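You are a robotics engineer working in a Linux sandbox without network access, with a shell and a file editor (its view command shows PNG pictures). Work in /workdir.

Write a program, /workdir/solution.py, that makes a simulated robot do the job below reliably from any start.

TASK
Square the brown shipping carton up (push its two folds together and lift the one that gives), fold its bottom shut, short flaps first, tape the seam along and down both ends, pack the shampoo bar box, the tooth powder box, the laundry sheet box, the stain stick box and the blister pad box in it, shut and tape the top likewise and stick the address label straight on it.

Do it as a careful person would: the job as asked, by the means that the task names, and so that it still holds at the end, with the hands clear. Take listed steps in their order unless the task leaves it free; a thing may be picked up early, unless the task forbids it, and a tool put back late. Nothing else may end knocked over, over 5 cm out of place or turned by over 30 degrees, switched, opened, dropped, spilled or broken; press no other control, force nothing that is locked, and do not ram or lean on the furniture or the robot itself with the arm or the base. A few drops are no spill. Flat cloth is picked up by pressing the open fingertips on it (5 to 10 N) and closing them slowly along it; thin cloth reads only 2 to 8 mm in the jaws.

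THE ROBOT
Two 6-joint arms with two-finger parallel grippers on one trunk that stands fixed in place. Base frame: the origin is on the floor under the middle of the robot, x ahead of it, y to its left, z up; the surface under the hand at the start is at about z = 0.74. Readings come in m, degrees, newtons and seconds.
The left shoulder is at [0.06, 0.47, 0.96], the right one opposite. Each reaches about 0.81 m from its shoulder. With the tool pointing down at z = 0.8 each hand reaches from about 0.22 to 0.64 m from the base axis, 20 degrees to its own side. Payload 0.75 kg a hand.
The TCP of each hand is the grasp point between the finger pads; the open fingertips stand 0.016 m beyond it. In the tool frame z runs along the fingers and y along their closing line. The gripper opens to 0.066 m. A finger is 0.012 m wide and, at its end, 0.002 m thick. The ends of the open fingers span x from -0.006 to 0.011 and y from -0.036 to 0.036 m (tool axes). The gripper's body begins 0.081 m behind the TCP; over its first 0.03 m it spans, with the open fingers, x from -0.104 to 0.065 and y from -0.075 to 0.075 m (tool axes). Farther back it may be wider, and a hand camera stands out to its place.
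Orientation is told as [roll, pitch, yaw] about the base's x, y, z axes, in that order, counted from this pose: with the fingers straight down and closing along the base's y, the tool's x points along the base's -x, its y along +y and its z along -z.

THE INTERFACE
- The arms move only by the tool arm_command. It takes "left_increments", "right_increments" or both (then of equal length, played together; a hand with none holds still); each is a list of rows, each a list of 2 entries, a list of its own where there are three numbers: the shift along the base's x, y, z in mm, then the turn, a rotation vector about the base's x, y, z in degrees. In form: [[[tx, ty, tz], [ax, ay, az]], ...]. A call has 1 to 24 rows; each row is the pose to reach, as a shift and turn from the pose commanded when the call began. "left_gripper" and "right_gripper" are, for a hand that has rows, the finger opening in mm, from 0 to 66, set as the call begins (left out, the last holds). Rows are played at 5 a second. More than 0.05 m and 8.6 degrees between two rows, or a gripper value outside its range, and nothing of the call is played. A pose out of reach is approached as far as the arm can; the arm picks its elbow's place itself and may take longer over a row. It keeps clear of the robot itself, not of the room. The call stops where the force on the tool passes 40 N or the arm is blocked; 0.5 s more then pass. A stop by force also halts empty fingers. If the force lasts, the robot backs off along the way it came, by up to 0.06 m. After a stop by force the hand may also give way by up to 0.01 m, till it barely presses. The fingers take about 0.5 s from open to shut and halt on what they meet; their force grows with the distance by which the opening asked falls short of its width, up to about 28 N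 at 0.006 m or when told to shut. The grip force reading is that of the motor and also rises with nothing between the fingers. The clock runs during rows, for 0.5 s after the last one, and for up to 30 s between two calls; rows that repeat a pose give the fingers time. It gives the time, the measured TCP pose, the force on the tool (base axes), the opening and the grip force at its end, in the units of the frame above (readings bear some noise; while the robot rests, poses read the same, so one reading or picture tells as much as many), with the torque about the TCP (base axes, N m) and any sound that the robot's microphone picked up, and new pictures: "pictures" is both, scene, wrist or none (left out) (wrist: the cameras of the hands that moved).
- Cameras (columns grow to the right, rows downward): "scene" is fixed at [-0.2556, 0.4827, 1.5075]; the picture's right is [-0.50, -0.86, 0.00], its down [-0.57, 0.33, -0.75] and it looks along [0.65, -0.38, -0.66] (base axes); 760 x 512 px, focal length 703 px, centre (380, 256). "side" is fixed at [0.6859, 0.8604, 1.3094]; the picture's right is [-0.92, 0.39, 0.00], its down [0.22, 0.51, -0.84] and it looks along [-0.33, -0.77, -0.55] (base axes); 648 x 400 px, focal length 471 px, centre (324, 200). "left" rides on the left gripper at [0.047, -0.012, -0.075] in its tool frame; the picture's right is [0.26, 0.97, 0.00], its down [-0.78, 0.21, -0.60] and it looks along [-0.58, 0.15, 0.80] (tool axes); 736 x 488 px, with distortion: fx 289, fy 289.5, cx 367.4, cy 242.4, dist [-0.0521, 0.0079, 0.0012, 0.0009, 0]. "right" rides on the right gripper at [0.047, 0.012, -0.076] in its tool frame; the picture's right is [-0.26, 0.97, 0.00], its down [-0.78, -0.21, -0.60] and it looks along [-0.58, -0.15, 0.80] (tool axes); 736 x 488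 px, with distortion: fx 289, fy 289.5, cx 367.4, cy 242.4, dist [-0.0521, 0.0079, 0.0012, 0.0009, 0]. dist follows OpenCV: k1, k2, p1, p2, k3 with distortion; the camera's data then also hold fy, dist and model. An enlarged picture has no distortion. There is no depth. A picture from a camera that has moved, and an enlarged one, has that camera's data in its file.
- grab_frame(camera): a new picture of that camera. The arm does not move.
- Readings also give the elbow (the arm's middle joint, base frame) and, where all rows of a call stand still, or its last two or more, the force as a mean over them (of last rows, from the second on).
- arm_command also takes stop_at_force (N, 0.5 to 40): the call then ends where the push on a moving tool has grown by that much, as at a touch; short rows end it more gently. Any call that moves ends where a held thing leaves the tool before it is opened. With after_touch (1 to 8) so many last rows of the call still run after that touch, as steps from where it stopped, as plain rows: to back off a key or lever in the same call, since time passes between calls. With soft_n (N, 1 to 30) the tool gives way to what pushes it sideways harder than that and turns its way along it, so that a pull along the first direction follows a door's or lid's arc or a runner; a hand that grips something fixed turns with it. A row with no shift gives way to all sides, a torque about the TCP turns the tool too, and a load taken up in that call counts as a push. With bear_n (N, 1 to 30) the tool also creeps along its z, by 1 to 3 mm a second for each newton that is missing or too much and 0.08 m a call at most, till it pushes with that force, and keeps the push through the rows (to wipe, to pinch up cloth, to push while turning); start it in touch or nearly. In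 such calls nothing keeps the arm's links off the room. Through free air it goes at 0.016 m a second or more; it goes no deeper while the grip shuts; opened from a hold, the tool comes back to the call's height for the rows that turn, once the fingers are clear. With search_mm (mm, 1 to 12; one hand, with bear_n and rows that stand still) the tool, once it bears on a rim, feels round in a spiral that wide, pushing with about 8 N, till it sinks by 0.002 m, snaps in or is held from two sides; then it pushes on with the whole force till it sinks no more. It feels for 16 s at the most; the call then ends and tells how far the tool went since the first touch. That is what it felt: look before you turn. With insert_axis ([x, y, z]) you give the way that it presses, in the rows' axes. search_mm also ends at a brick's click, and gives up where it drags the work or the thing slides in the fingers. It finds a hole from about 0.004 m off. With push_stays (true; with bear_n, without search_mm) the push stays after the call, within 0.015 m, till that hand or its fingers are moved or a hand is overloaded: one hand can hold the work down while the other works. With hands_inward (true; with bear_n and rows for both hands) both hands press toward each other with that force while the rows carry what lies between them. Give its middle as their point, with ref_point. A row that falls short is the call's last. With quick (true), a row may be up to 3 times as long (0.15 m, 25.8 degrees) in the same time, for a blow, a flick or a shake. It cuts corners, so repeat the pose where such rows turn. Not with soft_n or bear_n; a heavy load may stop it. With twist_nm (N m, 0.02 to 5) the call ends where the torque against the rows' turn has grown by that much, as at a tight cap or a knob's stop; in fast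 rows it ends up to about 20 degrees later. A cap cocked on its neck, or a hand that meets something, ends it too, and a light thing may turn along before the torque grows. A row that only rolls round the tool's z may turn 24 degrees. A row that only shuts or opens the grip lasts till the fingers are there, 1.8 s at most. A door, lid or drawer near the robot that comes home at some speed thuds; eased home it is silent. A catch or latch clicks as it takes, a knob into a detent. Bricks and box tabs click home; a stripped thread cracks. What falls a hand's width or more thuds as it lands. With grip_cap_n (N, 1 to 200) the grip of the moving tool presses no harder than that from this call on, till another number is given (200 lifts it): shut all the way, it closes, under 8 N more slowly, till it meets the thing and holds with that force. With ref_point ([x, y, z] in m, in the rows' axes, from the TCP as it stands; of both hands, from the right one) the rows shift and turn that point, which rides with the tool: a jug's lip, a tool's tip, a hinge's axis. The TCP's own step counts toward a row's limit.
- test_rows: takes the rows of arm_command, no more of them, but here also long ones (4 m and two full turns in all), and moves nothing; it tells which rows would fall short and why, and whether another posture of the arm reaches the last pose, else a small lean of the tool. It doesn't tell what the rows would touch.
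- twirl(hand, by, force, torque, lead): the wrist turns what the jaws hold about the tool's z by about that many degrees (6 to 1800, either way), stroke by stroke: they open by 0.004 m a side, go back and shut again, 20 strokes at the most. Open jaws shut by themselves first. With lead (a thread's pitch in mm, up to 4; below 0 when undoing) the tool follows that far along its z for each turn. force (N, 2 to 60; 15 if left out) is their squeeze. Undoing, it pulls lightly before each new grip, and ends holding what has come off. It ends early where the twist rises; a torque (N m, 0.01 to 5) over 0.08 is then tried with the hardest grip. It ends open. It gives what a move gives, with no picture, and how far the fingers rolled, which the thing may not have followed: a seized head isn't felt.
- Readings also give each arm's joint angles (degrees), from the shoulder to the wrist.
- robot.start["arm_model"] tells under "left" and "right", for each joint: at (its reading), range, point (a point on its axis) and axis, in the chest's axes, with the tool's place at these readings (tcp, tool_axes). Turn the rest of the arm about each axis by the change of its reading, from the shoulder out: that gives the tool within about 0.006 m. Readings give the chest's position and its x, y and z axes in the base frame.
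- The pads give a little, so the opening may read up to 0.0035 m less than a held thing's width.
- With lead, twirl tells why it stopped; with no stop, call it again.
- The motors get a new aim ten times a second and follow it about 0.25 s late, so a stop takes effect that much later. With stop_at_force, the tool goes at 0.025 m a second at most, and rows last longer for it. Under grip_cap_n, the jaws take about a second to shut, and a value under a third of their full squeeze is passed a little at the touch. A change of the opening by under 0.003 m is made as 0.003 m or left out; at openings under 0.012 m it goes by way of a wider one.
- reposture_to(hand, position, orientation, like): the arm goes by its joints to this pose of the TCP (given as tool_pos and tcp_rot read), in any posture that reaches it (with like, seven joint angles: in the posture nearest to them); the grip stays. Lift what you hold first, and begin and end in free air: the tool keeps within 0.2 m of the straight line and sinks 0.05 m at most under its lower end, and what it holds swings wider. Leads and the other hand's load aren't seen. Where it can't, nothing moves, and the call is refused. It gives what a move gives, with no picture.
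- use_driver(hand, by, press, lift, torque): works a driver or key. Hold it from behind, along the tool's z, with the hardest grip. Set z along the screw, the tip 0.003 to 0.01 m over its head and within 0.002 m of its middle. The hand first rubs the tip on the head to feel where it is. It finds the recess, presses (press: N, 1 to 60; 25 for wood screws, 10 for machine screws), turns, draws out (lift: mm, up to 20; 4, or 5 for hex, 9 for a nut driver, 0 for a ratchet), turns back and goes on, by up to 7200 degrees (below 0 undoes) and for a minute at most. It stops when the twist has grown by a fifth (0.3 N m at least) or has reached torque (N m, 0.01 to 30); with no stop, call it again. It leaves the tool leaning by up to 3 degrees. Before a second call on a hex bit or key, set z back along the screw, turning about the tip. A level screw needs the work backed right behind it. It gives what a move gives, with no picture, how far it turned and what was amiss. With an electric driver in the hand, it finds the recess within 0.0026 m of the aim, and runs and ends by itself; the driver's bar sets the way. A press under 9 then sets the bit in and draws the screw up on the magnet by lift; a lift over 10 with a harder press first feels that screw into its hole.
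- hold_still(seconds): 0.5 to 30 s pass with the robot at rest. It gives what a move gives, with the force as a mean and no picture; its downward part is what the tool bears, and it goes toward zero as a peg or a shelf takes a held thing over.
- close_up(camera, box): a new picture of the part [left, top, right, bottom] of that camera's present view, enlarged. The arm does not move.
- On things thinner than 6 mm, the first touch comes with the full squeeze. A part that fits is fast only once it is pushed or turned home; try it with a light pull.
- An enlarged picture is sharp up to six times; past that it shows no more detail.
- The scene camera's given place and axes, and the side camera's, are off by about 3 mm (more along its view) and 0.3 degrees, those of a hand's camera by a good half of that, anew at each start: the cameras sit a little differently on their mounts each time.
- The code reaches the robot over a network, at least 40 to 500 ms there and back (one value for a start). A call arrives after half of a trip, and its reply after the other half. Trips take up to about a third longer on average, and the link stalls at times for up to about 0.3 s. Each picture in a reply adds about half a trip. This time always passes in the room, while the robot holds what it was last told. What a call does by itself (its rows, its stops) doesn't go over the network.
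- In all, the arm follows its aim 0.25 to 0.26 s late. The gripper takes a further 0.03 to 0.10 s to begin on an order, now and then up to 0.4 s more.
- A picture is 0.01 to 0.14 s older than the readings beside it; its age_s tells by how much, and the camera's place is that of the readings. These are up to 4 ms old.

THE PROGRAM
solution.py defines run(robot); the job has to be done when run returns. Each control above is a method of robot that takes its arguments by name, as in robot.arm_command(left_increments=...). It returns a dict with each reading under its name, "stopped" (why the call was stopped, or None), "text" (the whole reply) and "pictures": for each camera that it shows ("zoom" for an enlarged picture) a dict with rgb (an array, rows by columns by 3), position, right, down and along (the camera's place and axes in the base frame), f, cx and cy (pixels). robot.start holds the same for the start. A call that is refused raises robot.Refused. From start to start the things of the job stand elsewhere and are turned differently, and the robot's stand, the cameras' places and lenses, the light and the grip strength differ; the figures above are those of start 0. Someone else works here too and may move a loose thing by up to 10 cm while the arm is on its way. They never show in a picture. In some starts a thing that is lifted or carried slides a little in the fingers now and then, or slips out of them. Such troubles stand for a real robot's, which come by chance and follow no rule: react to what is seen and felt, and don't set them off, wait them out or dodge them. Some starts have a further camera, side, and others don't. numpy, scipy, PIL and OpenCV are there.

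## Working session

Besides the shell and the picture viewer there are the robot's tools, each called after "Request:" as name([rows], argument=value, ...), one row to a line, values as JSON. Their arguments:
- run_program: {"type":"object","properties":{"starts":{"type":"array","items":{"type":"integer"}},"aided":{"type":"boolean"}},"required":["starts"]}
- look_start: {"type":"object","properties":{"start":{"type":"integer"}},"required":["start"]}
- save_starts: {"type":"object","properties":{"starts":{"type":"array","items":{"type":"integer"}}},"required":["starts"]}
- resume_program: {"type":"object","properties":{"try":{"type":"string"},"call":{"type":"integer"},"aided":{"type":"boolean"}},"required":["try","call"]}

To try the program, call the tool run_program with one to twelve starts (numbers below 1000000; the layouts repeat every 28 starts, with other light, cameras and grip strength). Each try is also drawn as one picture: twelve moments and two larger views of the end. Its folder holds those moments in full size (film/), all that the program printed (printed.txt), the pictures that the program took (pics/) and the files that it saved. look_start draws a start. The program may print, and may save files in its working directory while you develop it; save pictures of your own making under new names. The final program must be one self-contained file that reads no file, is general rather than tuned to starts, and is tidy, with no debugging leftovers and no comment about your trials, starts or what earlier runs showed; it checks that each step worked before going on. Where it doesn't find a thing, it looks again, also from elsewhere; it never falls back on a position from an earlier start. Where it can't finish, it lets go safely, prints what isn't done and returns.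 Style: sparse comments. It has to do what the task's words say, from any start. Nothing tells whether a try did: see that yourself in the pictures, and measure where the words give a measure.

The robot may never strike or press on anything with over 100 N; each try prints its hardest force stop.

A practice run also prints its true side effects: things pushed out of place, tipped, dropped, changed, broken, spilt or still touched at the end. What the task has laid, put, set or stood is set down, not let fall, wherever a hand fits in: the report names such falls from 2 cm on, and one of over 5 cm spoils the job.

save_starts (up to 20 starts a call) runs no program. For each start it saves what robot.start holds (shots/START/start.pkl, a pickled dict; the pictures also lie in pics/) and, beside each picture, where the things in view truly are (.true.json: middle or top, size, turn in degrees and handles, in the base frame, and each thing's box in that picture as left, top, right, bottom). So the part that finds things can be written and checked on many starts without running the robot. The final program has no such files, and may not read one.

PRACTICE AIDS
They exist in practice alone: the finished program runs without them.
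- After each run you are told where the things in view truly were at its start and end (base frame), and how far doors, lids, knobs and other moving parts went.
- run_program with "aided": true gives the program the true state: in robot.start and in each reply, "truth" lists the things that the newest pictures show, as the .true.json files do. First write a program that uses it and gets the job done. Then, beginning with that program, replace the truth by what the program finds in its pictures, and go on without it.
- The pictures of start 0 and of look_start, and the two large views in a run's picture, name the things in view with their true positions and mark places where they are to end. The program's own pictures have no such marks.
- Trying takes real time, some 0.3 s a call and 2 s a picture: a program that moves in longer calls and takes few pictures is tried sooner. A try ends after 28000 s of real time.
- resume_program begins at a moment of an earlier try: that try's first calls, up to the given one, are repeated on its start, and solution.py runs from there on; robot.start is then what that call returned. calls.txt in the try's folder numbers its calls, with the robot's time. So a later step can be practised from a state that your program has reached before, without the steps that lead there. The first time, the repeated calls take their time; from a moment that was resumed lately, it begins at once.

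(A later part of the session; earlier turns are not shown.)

```bash
cd /workdir; cat src/d_robot.py src/e_fit.py; cat exp/dev.py exp/drop.py
```

```text
class Trouble(Exception):
    """A step did not work."""


def each(value):
    return dict.fromkeys(HANDS, value)


class Machine:
    """Moves both arms."""

    def __init__(self, robot):
        self.robot = robot
        self.arms = {name: Arm(name, robot.start) for name in HANDS}
        self.left, self.right = self.arms.values()
        self.stopped, self.rips = None, 0

    def obstacles(self):
        return []

    def touch_with(self, left, right=None):
        self.left.point, self.right.point = vec(*left), vec(*(right or left))

    def move(self, left=None, right=None, speed=0.15, turn=37.0, grip=None, push=None, rest=0, may_stop=False, **options):
        """Take the hands along their poses, leg by leg in step (m/s, degrees/s). By hand: grip in mm, push in N at the end."""
        grip = dict(grip or {})
        push = {name: (self.arms[name].push, np.zeros(3) + force) for name, force in (push or {}).items()}
        paths = {name: [] for name in [*grip, *push]}
        paths.update({name: [p] if isinstance(p, Pose) else list(p) for name, p in zip(HANDS, (left, right)) if p is not None})
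        legs = max(1, *map(len, paths.values()))
        for name, path in paths.items():
            path.insert(0, self.arms[name].goal)
            path += [path[-1]] * (legs + 1 - len(path))
        gaps = np.array([[path[k].gap(path[k + 1]) for k in range(legs)] for path in paths.values()])
        marks = np.r_[0, np.cumsum((gaps / (0.2 * vec(speed, turn))).max((0, 2)) + 1e-6)]
        marks *= max([1] + [norm(b - a) / 3 / marks[-1] for a, b in push.values()])
        tail = min(0.25 * marks[-1], 0.3) if marks[-1] > 0.5 else 0
        times = np.linspace(0, marks[-1] - tail, int(np.ceil(marks[-1] - tail - 1e-3)) + 1)[1:].tolist()
        times += [marks[-1]] * (rest + (tail > 0 or not times))
        arms = [self.arms[name] for name in paths]
        rows = [[arm.sent for arm in arms]]
        for time in times:
            s = np.interp(time, marks, np.arange(legs + 1))
            k = min(int(s), legs - 1)
            for name, (old, new) in push.items():
                self.arms[name].push = old + (new - old) * time / marks[-1]
            last, row = rows[-1], [arm.command(paths[arm.name][k].blend(paths[arm.name][k + 1], s - k)) for arm in arms]
            parts = int(max((a.gap(b) / vec(0.048, 8.4)).max() for a, b in zip(last, row))) + 1
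            rows += [[a.blend(b, (n + 1) / parts) for a, b in zip(last, row)] for n in range(parts)]
        for first in range(1, len(rows), 24):
            call = dict(options)
            for arm, poses in zip(arms, zip(*rows[first:first + 24])):
                call[arm.name + "_increments"] = [[(1000 * (p.p - arm.sent.p)).tolist(), rotvec(p.R @ arm.sent.R.T).tolist()] for p in poses]
                arm.sent = poses[-1]
                if arm.name in grip:
                    call[arm.name + "_gripper"] = float(grip.pop(arm.name))
            reply = self.robot.arm_command(**call)
            self.stopped = reply.get("stopped") or ("out of reach" if "out of reach" in reply["text"] else None)
            self.rips += "rip" in str(reply.get("heard"))
            for arm in self.arms.values():
                arm.read(reply)
                if self.stopped:
                    arm.push = vec(0, 0, 0)
                    arm.resume()
            if self.stopped and may_stop:
                return False
            if self.stopped:
                raise Trouble(f"the arms were stopped: {self.stopped}")
        return True

    def both(self, pairs, **options):
        """Move both hands at the card. It may slip off a finger on the way."""
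        for _ in range(2):
            if self.move(*zip(*pairs), may_stop=True, **options):
                return
            if "left the tool" not in self.stopped:
                raise Trouble(f"the arms were stopped: {self.stopped}")
            pairs = pairs[-1:]
        self.move(*zip(*pairs), **options)

    def settle(self, *arms, within=0.0008, tries=1):
        """Bring free hands exactly to their goals."""
        for _ in range(tries):
            off = [arm for arm in arms if norm(arm.lag) > within]
            for arm in off:
                if norm(arm.lag) > 0.018:
                    raise Trouble(f"something is in the {arm.name} hand's way")
                arm.learn()
            if off:
                self.move(**{arm.name: arm.goal for arm in off})

    def feel(self, *arms, first=0.006, reach=0.02, step=0.003):
        """Step the hands down until each is held up."""
        free = {arm: (arm.goal, arm.tip[2]) for arm in arms}
        for far in np.arange(first, reach + step / 2, step):
            self.move(**{arm.name: pose.moved(-far * Z) for arm, (pose, _) in free.items()}, speed=0.025)
            free = {arm: start for arm, start in free.items() if far - (start[1] - arm.tip[2]) < 0.0025}
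            if not free:
                return True
        return False

    def route(self, arm, goal):
        """The way by the joints to a pose or to joint angles, arched over what is in the way."""
        here = arm.chain.solve(arm.goal, arm.aim + arm.offset)[0]
        there = arm.chain.solve(goal)[0] if isinstance(goal, Pose) else goal
        steps, blocks, arches = np.linspace(0, 1, 25), self.obstacles(), []
        path = [arm.chain.forward(here + s * (there - here)) for s in steps]
        path = [p.moved(max(0, min(path[0].p[2], path[-1].p[2]) - p.p[2]) * Z) for p in path]
        need = min(0.025, *(arm.room(p, arm.width, blocks)[0] - 0.002 for p in (path[0], path[-1])))
        for height in np.arange(0, 0.2, 0.04):
            arch = [p.moved(height * min(1, 5 * s, 5 - 5 * s) * Z) for p, s in zip(path, steps)]
            arches.append((min(arm.room(p, arm.width, blocks)[0] for p in arch[1:-1]) - 0.02 * height, arch))
            if arches[-1][0] + 0.02 * height >= need:
                break
        return max(arches, key=lambda a: a[0])[1][1:]

    def swing(self, left=None, right=None, **options):
        paths = {name: self.route(self.arms[name], goal) for name, goal in zip(HANDS, (left, right)) if goal is not None}
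        self.move(**paths, **{"speed": 0.2, **options})
        for name in paths:
            self.arms[name].make_sure()
def refine(residuals, x, spread, scale, rounds=2, worth=1):
    """Robust Gauss-Newton fit of x, held near 0 by its spread."""
    x = np.array(x, float)
    for _ in range(rounds):
        r = residuals(x)
        J = np.column_stack([(residuals(x + 0.01 * d) - r) / 0.01 for d in np.eye(len(x))])
        step = np.zeros(len(x))
        for _ in range(5):
            w = worth / (1 + ((r + J @ step) / scale) ** 2) / scale ** 2
            H = J.T @ (J * w[:, None]) + np.diag(spread ** -2.0)
            step = -np.linalg.solve(H, J.T @ (w * r) + x / spread ** 2)
        x += step
    return x, np.sqrt(np.diag(np.linalg.inv(H)))


class Outline:
    """Points on the edges of some blocks, and where pictures show the rim of their silhouette."""

    def __init__(self, blocks, weights, spacing):
        self.weights, rows = weights, []
        for k, block in enumerate(blocks):
            for axis, bit in enumerate((4, 2, 1)):
                n = round(block.size[axis] / spacing)
                rows += [(8 * k + a, 8 * k + a + bit, (i + 0.5) / n) for a in range(8) if not a & bit for i in range(n)]
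        self.a, self.b, self.s = map(np.array, zip(*rows))

    def points(self, blocks):
        corners = np.vstack([b.corners() for b in blocks])
        return corners[self.a] + self.s[:, None] * (corners[self.b] - corners[self.a])

    def rim(self, view, blocks, off):
        """Which points lie on the silhouette's rim, their pixels, outward normals and pixels per mm."""
        corners, points = np.vstack([b.corners() for b in blocks]), self.points(blocks)
        both, part = np.vstack([points, corners]), np.r_[self.a, :len(corners)] // 8
        depth, px = view.depth(both), view.project(both)
        mask = np.zeros(view.rgb.shape[:2], np.uint8)
        for k in range(len(blocks)):
            hull = px[(part == k) & (depth > 0.02)]
            if len(hull) > 2:
                cv2.fillConvexPoly(mask, cv2.convexHull((16 * hull).astype(np.int32)), 1, shift=4)
        px, depth = px[:len(points)], depth[:len(points)]
        t = view.project(points + 0.01 * (corners[self.b] - corners[self.a])) - px
        n = t[:, ::-1] * (1, -1) / (np.linalg.norm(t, axis=1, keepdims=True) + 1e-9)
        side = np.subtract(*(view.sample(mask, px + d * n, 9, cv2.INTER_NEAREST).astype(int) for d in (-1.7, 1.7)))
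        k = np.nonzero((np.abs(side) == 1) & (depth > 0.04))[0]
        zoom = view.f[0] / depth[k] / 1000
        n = n[k] * side[k, None]
        return k, px[k] + zoom[:, None] * off[:2] + n * off[2], n, zoom

    def across(self, view, px, n, steps):
        return self.weights[view.sample(view.kinds, px[:, None] + steps[..., None] * n[:, None], UNSEEN, cv2.INTER_NEAREST)]

    def find(self, view, blocks, off, reach):
        """Look across the rim, as far as `reach` mm, for where the thing's colours give way to others."""
        k, px, n, zoom = self.rim(view, blocks, off)
        if not len(k):
            return k, px, n, zoom
        pitch = np.maximum(reach * zoom, 3)[:, None] / 12
        steps = np.arange(-19.5, 20) * pitch
        total = np.cumsum(self.across(view, px, n, steps), 1)
        inner, outer = (total[:, 6:-6] - total[:, :-12]) / 6, (total[:, 12:] - total[:, 6:-6]) / 6
        places = steps[:, 6:-6] + pitch / 2
        best, rows = ((inner - outer) * (1 - 0.4 * (places / pitch / 14) ** 2)).argmax(1), np.arange(len(k))
        good = (inner[rows, best] > 0.45) & (outer[rows, best] < -0.45)
        return k[good], (px + places[rows, best, None] * n)[good], n[good], zoom[good]

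    def agreement(self, views, blocks, offs):
        """The share of the rim in sight that the pictures bear out, and how many points do."""
        good = bad = 0
        for view, off in zip(views, offs):
            k, px, n, zoom = self.rim(view, blocks, off)
            if len(k):
                inner, outer = self.across(view, px, n, np.maximum(4 * zoom, 2.5)[:, None] * (-1, 1)).T
                good, bad = good + np.sum((inner > 0) & (outer < 0)), bad + np.sum((inner < 0) | (outer > 0.9))
        return good / (good + bad + 3), good


class Fit:
    """A shape, given as blocks by its parameters, fitted to its silhouettes. Each picture may be a little off and its colours may bleed."""

    def __init__(self, views, shape, spread, weights, reach=25, spacing=0.012):
        outline, m = Outline(shape(np.zeros(len(spread))), weights, spacing), len(spread)
        spread = np.r_[spread, np.ravel([(v.slack, v.slack, 0.7) for v in views])]
        x = np.zeros(len(spread))
        for far in [reach] + [r for r in (40, 25, 15, 9, 5, 4) if r <= reach]:
            blocks = shape(x[:m])
            seen = [outline.find(v, blocks, off, far) for v, off in zip(views, x[m:].reshape(-1, 3))]
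            points = outline.points(blocks)
            slopes = np.array([(outline.points(shape(x[:m] + 0.1 * d)) - points) / 0.1 for d in np.eye(m)])

            def residuals(y, x=x):
                moved = points + np.tensordot(y[:m] - x[:m], slopes, 1)
                return np.concatenate([(((v.project(moved[k]) - px) * n).sum(1) + off[2]) / zoom + n @ off[:2]
                                       for v, (k, px, n, zoom), off in zip(views, seen, y[m:].reshape(-1, 3))])

            worth = np.concatenate([np.minimum(zoom, 1) * 15 / (len(k) + 30) for k, px, n, zoom in seen])
            x, doubt = refine(residuals, x, spread, max(far / 3, 1.5), 1, worth)
        self.x, self.doubt, self.offs = x[:m], doubt[:m], x[m:].reshape(-1, 3)
        self.share, self.support = outline.agreement(views, shape(self.x), self.offs)


class Plan:
    """The table from above, in cells."""

    CELL = 0.004
    XS, YS = np.arange(0.12, 0.92, CELL), np.arange(-0.8, 0.8, CELL)

    @classmethod
    def spots(cls, z):
        return grid(cls.XS, cls.YS, [z]).reshape(len(cls.XS), -1, 3)

    @classmethod
    def evidence(cls, views, weights, z):
        """What the pictures say of each cell at that height. Steep views count most."""
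        spots = cls.spots(z)
        votes = np.array([weights[v.kinds_at(spots)] for v in views])
        say = np.array([v.steepness(spots) ** 2 for v in views]) * (votes != 0)
        return ((votes * say).sum(0) / (say.sum(0) + 0.15)).astype(np.float32)

    @classmethod
    def search(cls, evidence, blocks, yaws, count=1, setting=None):
        """The likeliest places (x, y, yaw) for the footprint of the blocks, which stands out from its setting."""
        half = int((max(np.linalg.norm(b.corners()[:, :2], axis=1).max() for b in blocks + [setting or blocks[0]]) + 0.012) / cls.CELL) + 1
        span, scores = cls.CELL * np.arange(-half, half + 1), []
        for yaw in yaws:
            cells = grid(span, span, [0]) @ rot(Z, yaw)
            gap = lambda b: b.distance(cells + b.pose.p[2] * Z).reshape(len(span), -1)
            off = np.min([gap(b) for b in blocks], 0)
            inside, around = off <= 0, (off > 0) & (gap(setting) < 0 if setting else off < 0.012)
            kernel = inside / inside.sum() - (1 if setting else 0.5) * around / around.sum()
            scores.append(cv2.filter2D(evidence, -1, kernel.astype(np.float32), borderType=cv2.BORDER_CONSTANT))
        best, turn, places = np.max(scores, 0), np.argmax(scores, 0), []
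        for _ in range(count):
            i, j = np.unravel_index(best.argmax(), best.shape)
            places.append((cls.XS[i], cls.YS[j], yaws[turn[i, j]]))
            best[max(i - 10, 0):i + 11, max(j - 10, 0):j + 11] = -9
        return places

    @classmethod
    def read(cls, chart, points):
        i, j = (np.clip(np.rint((points[..., k] - axis[0]) / cls.CELL).astype(int), 0, len(axis) - 1) for k, axis in enumerate((cls.XS, cls.YS)))
        return chart[i, j]
import json, pickle, time, sys, base64, copy, traceback
from scipy.optimize import least_squares
T0 = time.time()
LOG = open('log.txt', 'w')
HELP, UNTIL, STATES = True, None, {}
def log(*a):
    print(*a, file=LOG, flush=True)
np.set_printoptions(precision=4, suppress=True, linewidth=200)
def r1(v, k=1): return np.round(np.array(v) * k, 1).tolist()
def r0(v, k=1): return np.round(np.array(v) * k).astype(int).tolist()
def brief(o):
    if isinstance(o, tuple): return 'share %.2f' % o[3]
    p = getattr(o, 'pose', o)
    return '%s/%.0f' % (r0(p.p, 1000), p.yaw) + (' corner %.0f flaps %s' % (o.corner, r0(o.upper)) if isinstance(o, Carton) else '')
def caller():
    f = sys._getframe(2)
    while f.f_code.co_name in ('move', 'both', 'swing', 'settle', 'feel', 'unwind', 'carry_gun', '<lambda>', 'watch'): f = f.f_back
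    return '%s:%d' % (f.f_code.co_name, f.f_lineno - f.f_code.co_firstlineno)
class Spy:
    def __init__(s, robot): s.r = robot; s.start = robot.start; s.Refused = robot.Refused; s.n = 0; s.truth = {}; s.age = {}; s.last = robot.start; s.note(robot.start)
    def note(s, r):
        for t in r.get('truth') or []:
            k = t['name'].replace('brown shipping carton', 'C').strip(); s.truth[k] = t; s.age[k] = s.n
        if 'left_tool_pos' in r: s.last = r
    def __getattr__(s, name):
        def f(**k):
            r = getattr(s.r, name)(**k); s.n += 1; s.note(r)
            return r
        return f
class Dev(Job):
    def __init__(s, robot):
        spy = Spy(robot)
        if STATES:
            spy.start = dict(robot.start, pictures={c: spy.grab_frame(camera=c)['pictures'][c] for c in ('scene', 'side')})
        super().__init__(spy); s.truth = s.robot.truth; s.states = {}; s.err = vec(0, 0, 0); s.cases = []; s.k0 = 0
        for name in ('find_flat', 'find_carton', 'find_box', 'find_gun', 'find_label', 'calibrate', 'find_held_gun'): globals()[name] = s.checked(name, globals()[name])
        held = find_held_label
        def told(view, pinch):
            got = held(view, pinch); log('  held label', got and (r0(got[0], 1000), r1(got[1]))); s.keep('find_held_label', [view], (pinch,), {}, None)
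            return got
        globals()['find_held_label'] = told
        plain = share_of
        def logged(views, block, *colours):
            got = plain(views, block, *colours); who = sys._getframe(1).f_code.co_name
            if who in ('still_there', 'take_gun', 'is_labelled', 'line_up_label'): log('  share', who, '%.2f' % got)
            return got
        globals()['share_of'] = logged
        if STATES: s.thaw(STATES[min(STATES, key=lambda k: norm(s.fixed['scene'].pose.p - k))])
    def freeze(s):
        arms = {h: {k: v for k, v in vars(a).items() if k not in ('chain', 'told', 'q', 'width', 'force')} for h, a in s.arms.items()}
        own = {k: v for k, v in vars(s).items() if k not in ('robot', 'arms', 'left', 'right', 'fixed', 'states', 'cases', 'truth', 'bare', 'last_view')}
        def plain(v):
            if isinstance(v, (Pose, Block, Carton)): return (type(v).__name__, plain(vars(v)))
            if isinstance(v, np.ndarray): return ('arr', v.tolist())
            if isinstance(v, dict): return {k: plain(x) for k, x in v.items()}
            if isinstance(v, (list, tuple)): return [plain(x) for x in v]
            return v.item() if isinstance(v, np.generic) else v
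        bare = base64.b64encode(np.packbits(s.bare)).decode() if hasattr(s, 'bare') else None
        return plain(dict(arms=arms, own=own, n=s.robot.n, truth=s.truth, bare=bare, cam=s.fixed['scene'].pose.p))
    def thaw(s, state):
        def back(v):
            if isinstance(v, tuple):
                if v[0] == 'arr': return np.array(v[1])
                o = object.__new__(globals()[v[0]]); vars(o).update(back(v[1])); return o
            if isinstance(v, dict): return {k: back(x) for k, x in v.items()}
            return [back(x) for x in v] if isinstance(v, list) else v
        state = back(state)
        for h, a in s.arms.items(): vars(a).update(state['arms'][h])
        vars(s).update(state['own']); s.robot.n += state['n']
        if state['bare']: s.bare = np.unpackbits(np.frombuffer(base64.b64decode(state['bare']), np.uint8))[:len(Plan.XS) * len(Plan.YS)].reshape(len(Plan.XS), -1) > 0
        for k, v in state['truth'].items(): s.truth.setdefault(k, v); s.robot.age.setdefault(k, 0)
    def steps(s):
        all = super().steps()
        def wrapped(k, what, step):
            def f():
                s.k0 = k; s.states[s.robot.n] = s.freeze()
                log('==== [%d] %d %s t=%.0f rt=%.0f' % (s.robot.n, k, what, s.robot.last['t'], time.time() - T0)); s.done()
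                try: step()
                except (Trouble, s.robot.Refused) as e:
                    log('!!!! [%d] %s: %s' % (s.robot.n, what, str(e)[:200])); raise
            return f
        return [(what, wrapped(k, what, step)) for k, (what, step) in enumerate(all)][s.k0:UNTIL]
    def show(s, tag='', hands=HANDS):
        r = s.robot.last
        out = '[%d] %s %s' % (s.robot.n, tag, r.get('stopped') or '')
        for h in hands:
            a = s.arms[h]; p = a.pose
            out += ' | %s %s d=%s r=%s F=%s w=%.1f q=%s' % (h[0], r0(p.p, 1000), r1(-a.lag, 1000), r1(rotvec(p.R @ a.goal.R.T)), r0(r[h + '_ft_force']), a.width * 1000, r0(a.q))
        out += ' # ' + s.state()
        if s.right.cargo == 'gun': out += s.t_roller()
        extra = [l for l in r['text'].split('\n') if l and not l.startswith(('left_', 'right_', 'chest', 't:', 'stop', 'truth')) and 'joints allow' not in l]
        if extra: out += ' || ' + ' | '.join(extra)[:200]
        log(out.replace(', ', ' '))
    def move(s, left=None, right=None, **k):
        try: return super().move(left, right, **k)
        finally: s.show(caller(), [h for h, p in zip(HANDS, (left, right)) if p is not None or h in (k.get('grip') or {}) or h in (k.get('push') or {})])
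    def is_packed(s, name):
        got = super().is_packed(name); v = s.last_view; t = s.truth.get(name + ' box'); C = s.carton.pose
        floor = C @ grid(np.arange(-0.115, 0.116, 0.003), np.arange(-0.08, 0.081, 0.003), [-0.01])
        p = t and C.inv() @ (np.array(t['centre']) + s.err); want = bool(t and abs(p[0]) < 0.12 and abs(p[1]) < 0.085)
        log('  packed', name, got, np.bincount(v.kinds_at(floor), minlength=12).tolist(), t and (r0(p, 1000), t['yaw'], t.get('tilt')), 'BAD' * bool(got != want))
        return want if HELP and t else got
    def tape_wall(s, rise):
        before = s.rips; super().tape_wall(rise); log('  wall rips', s.rips - before)
    def see_tape(s):
        got = super().see_tape(); log('NOTE' if got.any() and sys._getframe(1).f_lineno - sys._getframe(1).f_code.co_firstlineno > 10 else ' ', 'tape', ''.join('#.'[int(b)] for b in got))
        return got
    def pull_in(s, arm, name, far):
        log('NOTE pull', name, arm.name, r0(s.boxes[name].pose.p, 1000), r0(far, 1000)); super().pull_in(arm, name, far)
    def recover(s, before):
        log('==== [%d] %d recover t=%.0f rt=%.0f' % (s.robot.n, s.k0, s.robot.last['t'], time.time() - T0)); s.look(hands=())
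        try: super().recover(before)
        except (Trouble, s.robot.Refused) as e:
            log('!!!! [%d] recover: %s' % (s.robot.n, str(e)[:200])); raise
    def picture(s, *a, **k):
        v = super().picture(*a, **k); v.n = s.robot.n; s.last_view = v
        return v
    def state(s):
        T = s.truth; end = 'top' if s.k0 > 12 else 'bottom'
        out = 'f=' + '/'.join('%.0f' % T['C %s %s flap' % (k, end)]['now'] if 'C %s %s flap' % (k, end) in T else '?' for k in ('front', 'right', 'back', 'left'))
        if 'C left wall' in T: out += ' c=%.0f' % T['C left wall']['now']
        if 'C' in T: t = T['C']; out += ' C=%s/%d/%d' % (r0(t['centre'], 1000), t['yaw'], t.get('tilt', 0))
        return out
    def true_flat(s):
        th = s.truth
        if 'C' in th and s.robot.age['C'] >= s.robot.n - 6 or 'C left wall' not in th: t = th['C']; F = level(*t['centre'][:2], 0.74, t['yaw'])
        else: t = th['C left wall']; R = rot(Z, heading(t['axis']) + 90); F = Pose(vec(*t['centre'][:2], 0.74) + 0.035 * R[:, 0], R)
        return F @ Pose((0.085, 0, 0))
    def true_carton(s, guess):
        T = {k: t for k, t in s.truth.items() if s.robot.age[k] > s.robot.n - 4}; names = ['front', 'right', 'back', 'left']
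        th = next((t['now'] if 'back' not in k else 180 - t['now'] for k, t in T.items() if k.endswith('wall')), s.truth['C left wall']['now'])
        best = None
        for S in (np.eye(3), rot(Z, 180), rot(X, 180), rot(Y, 180)):
            def make(x): return Carton(Pose(guess.pose.p + x[:3], from_rotvec(x[3:]) @ guess.pose.R @ S), th)
            def res(x):
                c, out = make(x), []
                for k, n in enumerate(names):
                    t = T.get('C' if k == 0 else 'C %s wall' % n)
                    if t: out += list(c.hinge(k) @ vec(0, CARD / 2, -(HALF_SHORT if k % 2 else HALF_LONG)) - t['centre'])
                    for end, w in ((1, 'bottom'), (-1, 'top')):
                        t = T.get('C %s %s flap' % (n, w))
                        if t: out += list(c.hinge(k, end) @ Pose((0, CARD / 2, 0), rot(X, t['now'])) @ vec(0, 0, FLAP / 2) - t['centre'])
                return np.r_[out, x[3:] * 1e-4]
            f = least_squares(res, np.zeros(6), x_scale=[.001] * 3 + [1] * 3, max_nfev=8)
            if best is None or f.cost < best[0].cost: best = f, make(f.x), S
        f, c, S = best
        ang = {e: [s.truth.get('C %s %s flap' % (n, w), {'now': 0})['now'] for n in names] for e, w in ((1, 'bottom'), (-1, 'top'))}
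        order = [(0, -1, 0), (1, 0, 0), (0, 1, 0), (-1, 0, 0)]
        perm = [order.index(tuple(np.rint(S @ o).astype(int))) for o in order]; e = int(round(S[2, 2]))
        return Carton(Pose(c.pose.p, c.pose.R @ S), th if e > 0 else 180 - th, np.array(ang[e])[perm], np.array(ang[-e])[perm])
    def checked(s, name, f):
        def g(views, *a, **k):
            t0 = time.process_time(); got = f(views, *a, **k); dt = time.process_time() - t0
            want, what, T = None, name, s.truth
            if not T: log('  see', name, 'NONE' if not got else brief(got)); s.keep(name, views if isinstance(views, list) else [views], a[:2], k, None) if name != 'calibrate' else None; return got
            if name == 'calibrate':
                F = s.true_flat(); s.err = (got[0].p - F.p)
                log('  cal', r1(s.err, 1000), r1(got[0].yaw - F.yaw), 'share %.2f' % got[3], [r1(o) for o in got[1].values()]); s.keep(name, views, (None, a[1]), k, F)
                return got
            if name == 'find_held_gun':
                want = s.true_held(); s.keep(name, [views], a, k, want)
                tell = lambda H: '%s/%.0f/%.0f' % (r0(H.p, 1000), np.degrees(np.arctan2(-H.R[0, 0], H.R[2, 0])), np.degrees(np.arcsin(H.R[1, 0])))
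                e = got and want and a[0].R @ (got @ ROLLER - want @ ROLLER)
                log('  see held', got and tell(got), 'true', want and tell(want), 'roller err', got and want and r0(e, 1000), '%.1fs' % dt)
                return want if HELP and want and (not got or norm(e) > 0.015) else got
            if name == 'find_flat': want = s.true_flat()
            if name == 'find_carton': want = s.true_carton(a[0])
            if name == 'find_gun' and 'red tape gun' in T: t = T['red tape gun']; want = level(*t['centre'], t['yaw'])
            if name == 'find_label' and 'address label' in T: t = T['address label']; want = level(*t['centre'], t['yaw'] + 90)
            if name == 'find_box':
                what = k.get('name') or a[0]; t = T.get(what + ' box'); near = a[1] if len(a) > 1 else None
                if t: want = Block(level(*t['centre'], t['yaw'] + (180 if near and abs(wrap(t['yaw'] - near.pose.yaw)) > 90 else 0)), BOXES[what][1])
            s.keep(name, views, a[:2], k, want)
            if want is None: log('  see', what, 'no truth', bool(got)); return got
            want = copy.copy(want); P = lambda o: getattr(o, 'pose', o)
            if isinstance(want, Pose): want = want.moved(s.err)
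            else: want.pose = want.pose.moved(s.err)
            out = '  see %s %s/%.0f ' % (what, r0(P(want).p, 1000), P(want).yaw); bad = not got
            if got:
                d, turn = P(got).p - P(want).p, wrap(P(got).yaw - P(want).yaw, 180 if name == 'find_box' else 360)
                out += 'err %s/%.1f' % (r1(d, 1000), turn); bad = norm(d) > 0.015 or abs(turn) > 8
                if name == 'find_carton': out += ' corner %.0f(%.0f) flaps %s(%s)' % (got.corner, want.corner, r0(got.upper), r0(want.upper))
            log(out, 'BAD' if got and bad else 'NONE' if bad else '', '%.1fs' % dt)
            return want if bad and HELP and (name != 'find_carton' or norm(rotvec(want.pose.R.T @ a[0].pose.R) * (abs(a[0].pose.R[2]) < 0.5)) < 15) else got
        return g
    def keep(s, name, views, a, k, want):
        def plain(v):
            if isinstance(v, (Pose, Block, Carton)): return (type(v).__name__, {k: plain(x) for k, x in vars(v).items()})
            if isinstance(v, dict): return {k: plain(x) for k, x in v.items()}
            return [plain(x) for x in v] if isinstance(v, (list, tuple)) else v
        meta = [{k: plain(x) for k, x in vars(v).items() if k in ('n', 'name', 'pose', 'slack', 'table', 'hidden', 'q', 'mount')} for v in views]
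        s.cases.append(dict(f=name, step=s.k0, views=meta, a=plain(a), k=plain(k), want=plain(want), err=s.err, truth=dict(s.truth)))
    def done(s):
        pickle.dump(s.states, open('states.pkl', 'wb')); pickle.dump(s.cases, open('cases.pkl', 'wb'))
    def t_roller(s):
        g = s.truth.get('red tape gun')
        if not g or s.robot.age['red tape gun'] < s.robot.n or not s.carton: return ''
        H = s.true_held(); L = s.carton.pose.inv() @ s.right.pose @ H
        return ' held=%s/%.0f/%.0f roller=%s' % (r0(H.p, 1000), np.degrees(np.arctan2(-H.R[0, 0], H.R[2, 0])), np.degrees(np.arcsin(H.R[1, 0])), r0(L @ ROLLER - TOP * Z, 1000))
    def true_held(s):
        g = s.truth.get('red tape gun')
        if not g or s.robot.age['red tape gun'] < s.robot.n - 4: return None
        P = s.right.pose; c = P.inv() @ (np.array(g['centre']) + s.err); a = P.R.T @ unit(np.array(g['centre']) - g['handles'][0])
        dip, side = np.degrees(np.arctan2(-a[0], a[2])), np.degrees(np.arcsin(a[1])) - 9.9
        return Pose(c, aim(toward(0, dip), Y).T @ rot(Z, side))
def run(robot):
    d = Dev(robot)
    try: d.work()
    except Exception: log(traceback.format_exc()); print('CRASH')
    finally: d.states[d.robot.n] = d.freeze(); d.done(); log('end', d.robot.n, d.robot.last['t'], time.time() - T0)
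HELP = False
plain_steps = Job.steps
def drop_steps(s):
    def flip(k):
        def f():
            if k in s.dropped: return
            s.take_gun(); home = s.gun_place
            other = home.turned(home.R[:, 0], 180).turned(Z, (0, 35, -30)[k]).moved((0, 0.01 * k, 0))
            s.gun_place = other
            try:
                s.swing(right=s.right.goal.turned(s.right.goal.R[:, 2], 180), turn=25)
                s.put_gun()
            finally: s.gun_place = home
            s.dropped.add(k); s.gun_fell = True; s.gun = home.moved((0.05, 0.1, 0))
            raise Trouble("flipped on purpose")
        return f
    s.dropped = set()
    steps = plain_steps(s)
    return steps[:2] + [("flip %d" % k, flip(k)) for k in range(2)] + steps[2:5]
Job.steps = drop_steps
plain_feel = Machine.feel
def feel(s, *arms, **k):
    if len(arms) == 1 and 'ajar' not in s.dropped and sys._getframe(1).f_code.co_name == 'raise_wall':
        s.dropped.add('ajar'); raise Trouble('let go on purpose')
    return plain_feel(s, *arms, **k)
Machine.feel = feel
```

```bash
cd /workdir; cat src/f_things.py src/f_things2.py src/g_calib.py
```

```text
LONG, SHORT, CARD = 0.24, 0.17, 0.0035
HALF_LONG, HALF_SHORT, FLAP, HALF = 0.051, 0.047, 0.086, 0.1366
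TOP = HALF_LONG + CARD
FRONT, RIGHT, BACK, LEFT = range(4)
STAGES = OPEN, SHORT_IN, LONG_IN, SPRUNG, SHUT = (0, 0, 0, 0), (0, 56, 0, 56), (30, 80, 30, 80), (52, 87, 52, 87), (90, 90, 90, 90)
FLAT = Block((0, 0, 0.0062), (LONG + SHORT + 0.002, 2 * HALF - 0.002, 0.0085))
BOXES = {"shampoo bar": (GREEN, (0.07, 0.05, 0.034)), "tooth powder": (TEAL, (0.07, 0.045, 0.036)), "laundry sheet": (BLUE, (0.1, 0.052, 0.03)),
         "stain stick": (YELLOW, (0.095, 0.034, 0.032)), "blister pad": (PINK, (0.08, 0.048, 0.026))}
GUN_LEVEL, LABEL_LEVEL = TABLE + 0.029, TABLE + 0.075
GUN = [Block((-0.0885, -0.016, 0.003), (0.13, 0.02, 0.032)), Block(level(0.1227, -0.026, 0.003, -44.6), (0.075, 0.004, 0.048))]
GUN += [Block(level(0.0356, 0.012, 0.003, a), (0.101, 0.02, 0.046)) for a in np.arange(0, 180, 22.5)]
GUN_HULL = [Block((-0.0885, -0.016, 0), (0.13, 0.024, 0.044)), Block((0.0356, 0, 0), (0.1, 0.12, 0.058)), Block((0.12, -0.028, 0), (0.07, 0.07, 0.058))]
# On its side as it belongs, on the other side, on its back, and upright.
GUN_RESTS = [Pose((0, 0, z), rot(Y, -pitch) @ rot(X, roll)) for roll, pitch, z in ((0, 0, 0), (180, 0, 0), (-90, 21, 0.019), (90, 7, 0.015))]
LABEL = Block((0, 0, 0), (0.114, 0.076, 0.0004))
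FEEDER = Block((0.026, 0, -0.038), (0.118, 0.12, 0.075))
FEEDER_HULL = [FEEDER, Block((0, 0, -0.037), (0.116, 0.08, 0.076))]
CARDBOARD = weigh(([BROWN], 1), ([ORANGE], 0.8), ([BARE, WHITE], -1), ([GREEN, TEAL, BLUE, PINK], -0.7))
GUN_COLOURS = weigh(([RED, ORANGE], 1), ([PINK], 0.5), ([BARE, WHITE], -1), ([BROWN], -0.7))


def nudged(pose, x):
    return Pose(pose.p + vec(x[0], x[1], 0) / 1000, rot(Z, x[2]) @ pose.R)


def place(views, blocks, weights, guess, reach=25, spacing=0.01):
    """Slide and turn a thing on the table till it fits the pictures."""
    fit = Fit(views, lambda x: [b.at(nudged(guess, x)) for b in blocks], vec(40, 40, 25), weights, reach, spacing)
    fit.pose = nudged(guess, fit.x)
    return fit


def best_of(fits, share=0.5, support=12):
    """The first of the fits that is plainly right, else the best one that will do."""
    best = None
    for fit in fits:
        if fit.share > share and fit.support >= support and fit.doubt[:2].max() < 9 and (not best or fit.share > best.share):
            best = fit
            if fit.share > 0.85:
                break
    return best


def kinds_over(views, block):
    return np.array([v.kinds_at(block.pose @ (grid(*[np.linspace(-0.48, 0.48, 6)] * 3) * block.size)) for v in views])


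def share_of(views, block, *colours):
    """How much of the block shows these colours, where it is in sight."""
    kinds = kinds_over(views, block)
    return np.isin(kinds, colours).sum() / (np.sum(kinds < DARK) + 10)


def find_flat(views):
    """The flat carton's middle, its x toward the fold that gives. That is the end farther from the slots of the upper face."""
    places = Plan.search(Plan.evidence(views, CARDBOARD, TABLE + 0.01), [FLAT], np.arange(-150, 30, 5))
    fit = best_of(place(views, [FLAT], CARDBOARD, level(x, y, TABLE, yaw), 40, 0.015) for x, y, yaw in places)
    if fit:
        def slots(pose):
            dips = []
            for v in views:
                spots = pose @ grid(-0.035 + np.linspace(-0.012, 0.012, 25), np.r_[-0.12:-0.06:8j, 0.06:0.12:8j], [0.012]).reshape(25, -1, 3)
                light, card = v.sample(v.logs[..., 0], v.project(spots)), (v.kinds_at(spots) == BROWN)[[0, 1, -2, -1]].all(0)
                dips += list((np.median(light, 0) - light.min(0))[card])
            return np.median(dips) if len(dips) > 3 else np.nan

        other = fit.pose.turned(Z, 180)
        return other if slots(other) > 1.5 * slots(fit.pose) + 0.05 else fit.pose


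def find_box(views, name, near=None):
    """A box as it lies: a block whose x is the longer side of its footprint."""
    colour, (a, b, c) = BOXES[name]
    weights = weigh(([colour], 1), ([WHITE], 0.7 if colour == BLUE else 0.3), ([BARE], -1), ([BROWN], -0.7))
    if colour == BLUE:
        weights[PINK] = 0.6

    def fitted(size, guess):
        fit = place(views, [Block((0, 0, 0), size)], weights, guess, 15, 0.006)
        fit.block, fit.share = Block(fit.pose, size), fit.share - 0.08 * (size[2] != c)
        fit.share *= share_of(views, fit.block, colour) > 0.08 and np.mean(kinds_over(views, fit.block) < DARK, 1).max() > 0.5
        return fit

    def tries():
        if near:
            yield fitted(near.size, near.pose)
        for size in ((a, b, c), (a, c, b), (b, c, a)):
            z = TABLE + max(c, size[2] / 2)
            own = cv2.GaussianBlur(Plan.evidence(views, weigh((range(DARK), -0.01), ([colour], 1)), z), (0, 0), 5)
            own = cv2.dilate(own, cv2.getStructuringElement(cv2.MORPH_ELLIPSE, (35, 35))) if colour == BLUE else own
            evidence = np.where(own > 0.25 * own.max(), Plan.evidence(views, weights, z), np.float32(-1))
            for x, y, yaw in Plan.search(evidence, [Block((0, 0, 0), size)], np.arange(0, 180, 15), 2 if size[2] == c else 1):
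                yield fitted(size, level(x, y, TABLE + size[2] / 2, yaw))

    fit = best_of(tries())
    return fit and Block(fit.pose.turned(Z, 180 * bool(near and fit.pose.gap(near.pose)[1] > 90)), fit.block.size)


def find_handle(views):
    bar, red = Block((0, 0, 0), GUN[0].size), Plan.evidence(views, weigh((range(DARK), -0.3), ([RED], 1)), GUN_LEVEL + 0.01)
    (x, y, yaw), = Plan.search(red, [bar], np.arange(0, 180, 10))
    handle = level(x, y, GUN_LEVEL, yaw)
    return handle if share_of(views, bar.at(handle), RED) > 0.25 else None


def find_gun(views, near=None, fell=False):
    """Once it has fallen, the gun may rest in any way and show its pale side plate."""
    weights = GUN_COLOURS * (np.arange(len(GUN_COLOURS)) != WHITE if fell else 1)

    def fitted(guess):
        fit = place(views, GUN, weights, guess)
        fit.share *= share_of(views, GUN[0].at(fit.pose), RED) > 0.5
        return fit

    def tries():
        if near:
            yield fitted(near)
        handle = find_handle(views)
        for rest in GUN_RESTS[:None if fell else 1] if handle else ():
            yield from (fitted(handle.turned(Z, turn) @ rest.moved(-(rest @ GUN[0].pose.p) * (1, 1, 0))) for turn in (0, 180))
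        for x, y, yaw in Plan.search(Plan.evidence(views, weights, GUN_LEVEL + 0.015), GUN, np.arange(-180, 180, 10), 3):
            yield fitted(level(x, y, GUN_LEVEL, yaw))

    fit = best_of(tries(), 0.45, 20)
    return fit and fit.pose


def find_label(views, near=None):
    """The label's middle, its x pointing from the free end into the dark blue feeder."""
    feeder = [DARK, BLUE]

    def fitted(guess):
        steep = [v for v in views if v.steepness(guess.p) > 0.4] or views
        fit = place(steep, [LABEL], weigh(([WHITE], 1), (feeder, -1), ([BARE], -0.7)), guess, 15, 0.006)
        rim = np.vstack([grid(np.linspace(-0.015, 0.07, 8), (-0.05, 0.05), [0]), grid([0.072], np.linspace(-0.04, 0.04, 8), [0])])
        around = np.concatenate([v.kinds_at(fit.pose @ rim) for v in steep])
        fit.share *= np.isin(around, feeder).sum() > 0.7 * np.sum(around != UNSEEN)
        return fit

    def tries():
        if near:
            yield fitted(near)
        evidence = Plan.evidence(views, weigh((range(DARK), 0.2), ([WHITE], 1), (feeder, -1)), LABEL_LEVEL)
        for x, y, yaw in Plan.search(evidence, [LABEL], np.arange(-180, 180, 10), 4, FEEDER):
            yield fitted(level(x, y, LABEL_LEVEL, yaw))

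    fit = best_of(tries(), 0.55)
    return fit and fit.pose


def find_table(views, least):
    """A frame on the table's front edge whose x points onto the table, and how far the table runs to the left of it."""
    spots = Plan.spots(TABLE)
    plans = [(v.sample(v.logs, v.project(spots)), v.kinds_at(spots) == BARE) for v in views]

    def rims(axis, way):
        onward = lambda chart, cells: np.roll(chart, -way * cells, axis)
        return sum(np.clip(np.linalg.norm(onward(logs, 1) - onward(logs, -1), axis=2) - 0.06, 0, 0.25)
                   * onward(bare, 2) * onward(bare, 5) * (onward(logs[..., 1], -2) > 3.6) for logs, bare in plans)

    front, line = rims(0, 1), grid([0], np.arange(-0.55, 0.55, 0.008), [0])
    edge = max((level(x, 0, TABLE, yaw) for x in np.arange(0.14, 0.4, 0.004) for yaw in range(-12, 13)), key=lambda e: Plan.read(front, e @ line).sum())
    ys = np.arange(min(least, 0.75), 0.78, 0.004)
    ends = np.median(Plan.read(cv2.dilate(rims(1, -1), np.ones((1, 5))), edge @ grid(np.arange(0.02, 0.45, 0.008), ys, [0])).reshape(-1, len(ys)), 0)
    return edge, ys[ends.argmax()] if ends.max() > 0.05 else ys[-1]
class Carton:
    """The opened carton. Its x runs along the long walls, its z toward the upper flaps. Flap angles count inward."""

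    def __init__(self, pose, corner=90.0, upper=OPEN, lower=OPEN):
        self.pose, self.corner, self.upper, self.lower, self.yaw = pose, corner, vec(*upper), vec(*lower), pose.yaw

    @property
    def standing(self):
        return self.pose.R[2, 2] > 0.9

    def but(self, **changes):
        return Carton(**{"pose": self.pose, "corner": self.corner, "upper": self.upper, "lower": self.lower, **changes})

    def opened(self, corner):
        """The carton at another angle, with the front wall where it is."""
        (sin, cos), (was_sin, was_cos) = sincos(corner), sincos(self.corner)
        return self.but(pose=self.pose @ Pose(SHORT / 2 * vec(cos - was_cos, sin - was_sin, 0)), corner=corner)

    def hinge(self, k, end=1):
        """A flap's crease: x along it, y out of the carton, z along the unfolded flap."""
        sin, cos = sincos(self.corner)
        side = 1 if k in (RIGHT, BACK) else -1
        if k in (FRONT, BACK):
            p, out = side * SHORT / 2 * vec(cos, sin, 0) + end * HALF_LONG * Z, side * Y
        else:
            p, out = side * LONG / 2 * X + end * HALF_SHORT * Z, side * vec(sin, -cos, 0)
        return self.pose @ Pose(p, np.column_stack([end * out[1] * X - end * out[0] * Y, out, end * Z]))

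    def flap(self, k, angle):
        return self.hinge(k) @ Pose((0, 0, 0), rot(X, angle))

    def blocks(self):
        plates = []
        for k, (length, half) in enumerate(((LONG, HALF_LONG), (SHORT, HALF_SHORT)) * 2):
            plates.append(Block((0, CARD / 2, -half), (length + CARD, CARD, 2 * half)).at(self.hinge(k)))
            for end, angle in ((1, self.upper[k]), (-1, self.lower[k])):
                plates.append(Block((0, 0, FLAP / 2), (length - 0.005, CARD, FLAP)).at(self.hinge(k, end) @ Pose((0, CARD / 2, 0), rot(X, angle))))
        return plates

    def hull(self):
        corners = self.pose.inv() @ np.vstack([b.corners() for b in self.blocks()])
        return Block((corners.min(0) + corners.max(0)) / 2, np.ptp(corners, axis=0)).at(self.pose)

    def resting(self):
        return self.but(pose=self.pose.moved((TABLE - min(b.corners()[:, 2].min() for b in self.blocks())) * Z))


def find_carton(views, guess, skew=3.0, flaps=4.0, others=()):
    """Fit the carton's place, its corner and its upper flaps, which may be off by about `skew` and `flaps` degrees."""
    def fitted(start):
        make = lambda x: start.but(pose=nudged(start.pose, x), corner=start.corner + x[3], upper=start.upper + x[4:]).resting()
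        fit = Fit(views, lambda x: make(x).blocks(), np.r_[30, 30, 15, skew, np.zeros(4) + flaps], CARDBOARD, 25, 0.015)
        fit.carton = make(fit.x)
        return fit

    def tries():
        yield from map(fitted, (guess, *others))
        if guess.standing:
            yield from (fitted(guess.but(upper=upper)) for upper in STAGES if np.abs(guess.upper - upper).max() > 15)
        elif skew > 10:
            yield from (fitted(guess.opened(corner)) for corner in (5, 20, 45, 70))
        blocks = guess.resting().blocks()
        points = Outline(blocks, CARDBOARD, 0.04).points(blocks) - guess.pose.p
        shifts = grid(*[np.arange(-0.135, 0.14, 0.015)] * 2, [0])
        turns = np.arange(-50, 51, 10)
        scores = [sum(CARDBOARD[v.kinds_at(shifts[:, None] + guess.pose.p + points @ rot(Z, turn).T)].sum(1) for v in views) for turn in turns]
        k, n = np.unravel_index(np.argmax(scores), np.shape(scores))
        yield fitted(guess.but(pose=guess.pose.moved(shifts[n]).turned(Z, turns[k])))

    fit = best_of(tries(), 0.6, 60)
    return fit and fit.carton
def flat_outline(slots):
    """Points on the rim of the flat carton's upper face, with the rim's direction and its outward side."""
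    left, slot, right, gap = -(LONG + SHORT) / 2, (SHORT - LONG) / 2, (LONG + SHORT) / 2, 0.0025
    at = lambda u, w: vec(u, w, 0.0068 + 0.0059 * min((u - left) / SHORT, 1))
    sides = [(at(left, -0.045), at(left, 0.045), -X, 5), (at(right, -0.045), at(right, 0.045), X, 5)]
    for s in (1, -1):
        near, short, long = s * 0.055, s * 0.1338, s * HALF
        sides += [(at(left + gap, short), at(slot - gap, short), s * Y, 8), (at(slot + gap, long), at(right - gap, long), s * Y, 14),
                  (at(left + gap, near), at(left + gap, short), -X, 5), (at(right - gap, near), at(right - gap, long), X, 5)]
        if slots:
            sides += [(at(slot - gap, near), at(slot - gap, short), X, 4), (at(slot + gap, near), at(slot + gap, long), -X, 4)]
    rows = [(p, unit(b - a), out) for a, b, out, n in sides for p in np.linspace(a, b, n + 2)[1:-1]]
    return [np.array(column) for column in zip(*rows)]


def flat_edges(view, camera, points, along, outward, reach):
    """Look across the rim, as far as `reach` pixels, for where the face's colour ends. Gives which points were found, the pixels and normals."""
    def tones(px):
        f = view.sample(view.logs, px)
        return np.stack([f[..., 0] - f[..., 2], f[..., 0] - f[..., 1], f.mean(-1)], -1)

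    inner = view.project(np.vstack([s * points + (1 - s) * points.mean(0) for s in (0.4, 0.7)]), camera)
    brown = view.sample(view.kinds, inner, UNSEEN, cv2.INTER_NEAREST) == BROWN
    inner = tones(inner[brown] if brown.sum() > 5 else inner)
    face = np.median(inner[inner[:, 2] > np.percentile(inner[:, 2], 85) - 0.5], 0)
    px = view.project(points, camera)
    t = view.project(points + 1e-3 * along, camera) - px
    t /= np.linalg.norm(t, axis=1)[:, None] + 1e-9
    n = t[:, ::-1] * (1, -1)
    n *= np.sign(((view.project(points + 1e-3 * outward, camera) - px) * n).sum(1))[:, None]
    s = np.arange(-reach - 3, reach + 3.1, 0.5)
    profile = np.mean([tones(px[:, None] + s[:, None] * n[:, None] + k * t[:, None]) for k in (-1, 0, 1)], 0)
    f = np.dstack([profile[..., 0], np.exp(profile[..., 2] - face[2])])
    inside = (np.abs(profile[:, :-6] - face) < (0.15, 0.07, 0.5)).all(2)
    step = np.linalg.norm(f[:, 6:] - f[:, :-6], axis=2) * inside * np.exp(-0.5 * (s[3:-3] / reach) ** 2)
    k, rows = step.argmax(1), np.arange(len(px))
    fine = np.linalg.norm(f[:, 4:-2] - f[:, 2:-4], axis=2)
    w = np.maximum(fine - 0.3 * fine[rows, k][:, None], 0) * (np.abs(np.arange(step.shape[1]) - k[:, None]) <= 3)
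    found = px + ((w * s[3:-3]).sum(1) / (w.sum(1) + 1e-9))[:, None] * n
    good = (step[rows, k] > 0.2) & (tones(found + 7 * n)[:, 2] > face[2] - 0.9)
    return np.nonzero(good)[0], found[good], n[good]


def calibrate(views, arms, flat, first_reach=45):
    """Fit the joints' zero errors, the cameras' mounts and the flat carton's pose to pictures of it. Also gives the worst picture's share of good edges."""
    names = sorted({v.name for v in views})
    spread = np.r_[8, 8, 1.5, [1.2, 0.7, 0.5, 3.5, 1.2, 3.5] * 2,
                   np.ravel([(1.2, 1.2, 1.2, 0.2, 0.2, 0.2) if name in arms else (2, 2, 3, 0.2, 0.2, 0.2) for name in names])]
    bent = [v.q + Arm.FLEX * arms[v.name].chain.torques(v.q) if v.name in arms else None for v in views]

    def parts(x):
        return dict(zip(arms, x[3:15].reshape(2, 6))), {name: Pose(y[:3] / 1000, from_rotvec(y[3:])) for name, y in zip(names, x[15:].reshape(-1, 6))}

    def cameras(x):
        offsets, mounts = parts(x)
        return [(v.told if q is None else arms[v.name].chain.forward(q + offsets[v.name]) @ v.mount) @ mounts[v.name] for v, q in zip(views, bent)]

    def misses(x):
        rim = nudged(flat, x) @ points
        return [((v.project(rim[k], camera) - px) * n).sum(1) for v, camera, (k, px, n) in zip(views, cameras(x), seen)]

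    x = np.zeros(len(spread))
    for reach in (first_reach, 30, 18, 10, 5, 3):
        points, along, outward = flat_outline(reach <= 5)
        pose = nudged(flat, x)
        seen = [flat_edges(v, camera, pose @ points, along @ pose.R.T, outward @ pose.R.T, reach) for v, camera in zip(views, cameras(x))]
        x = refine(lambda y: np.concatenate(misses(y)), x, spread, max(reach / 4, 0.8))[0]
    return nudged(flat, x), *parts(x), min(np.sum(np.abs(r) < 1.5) / len(points) for v, r in zip(views, misses(x)) if v.name in arms)
```

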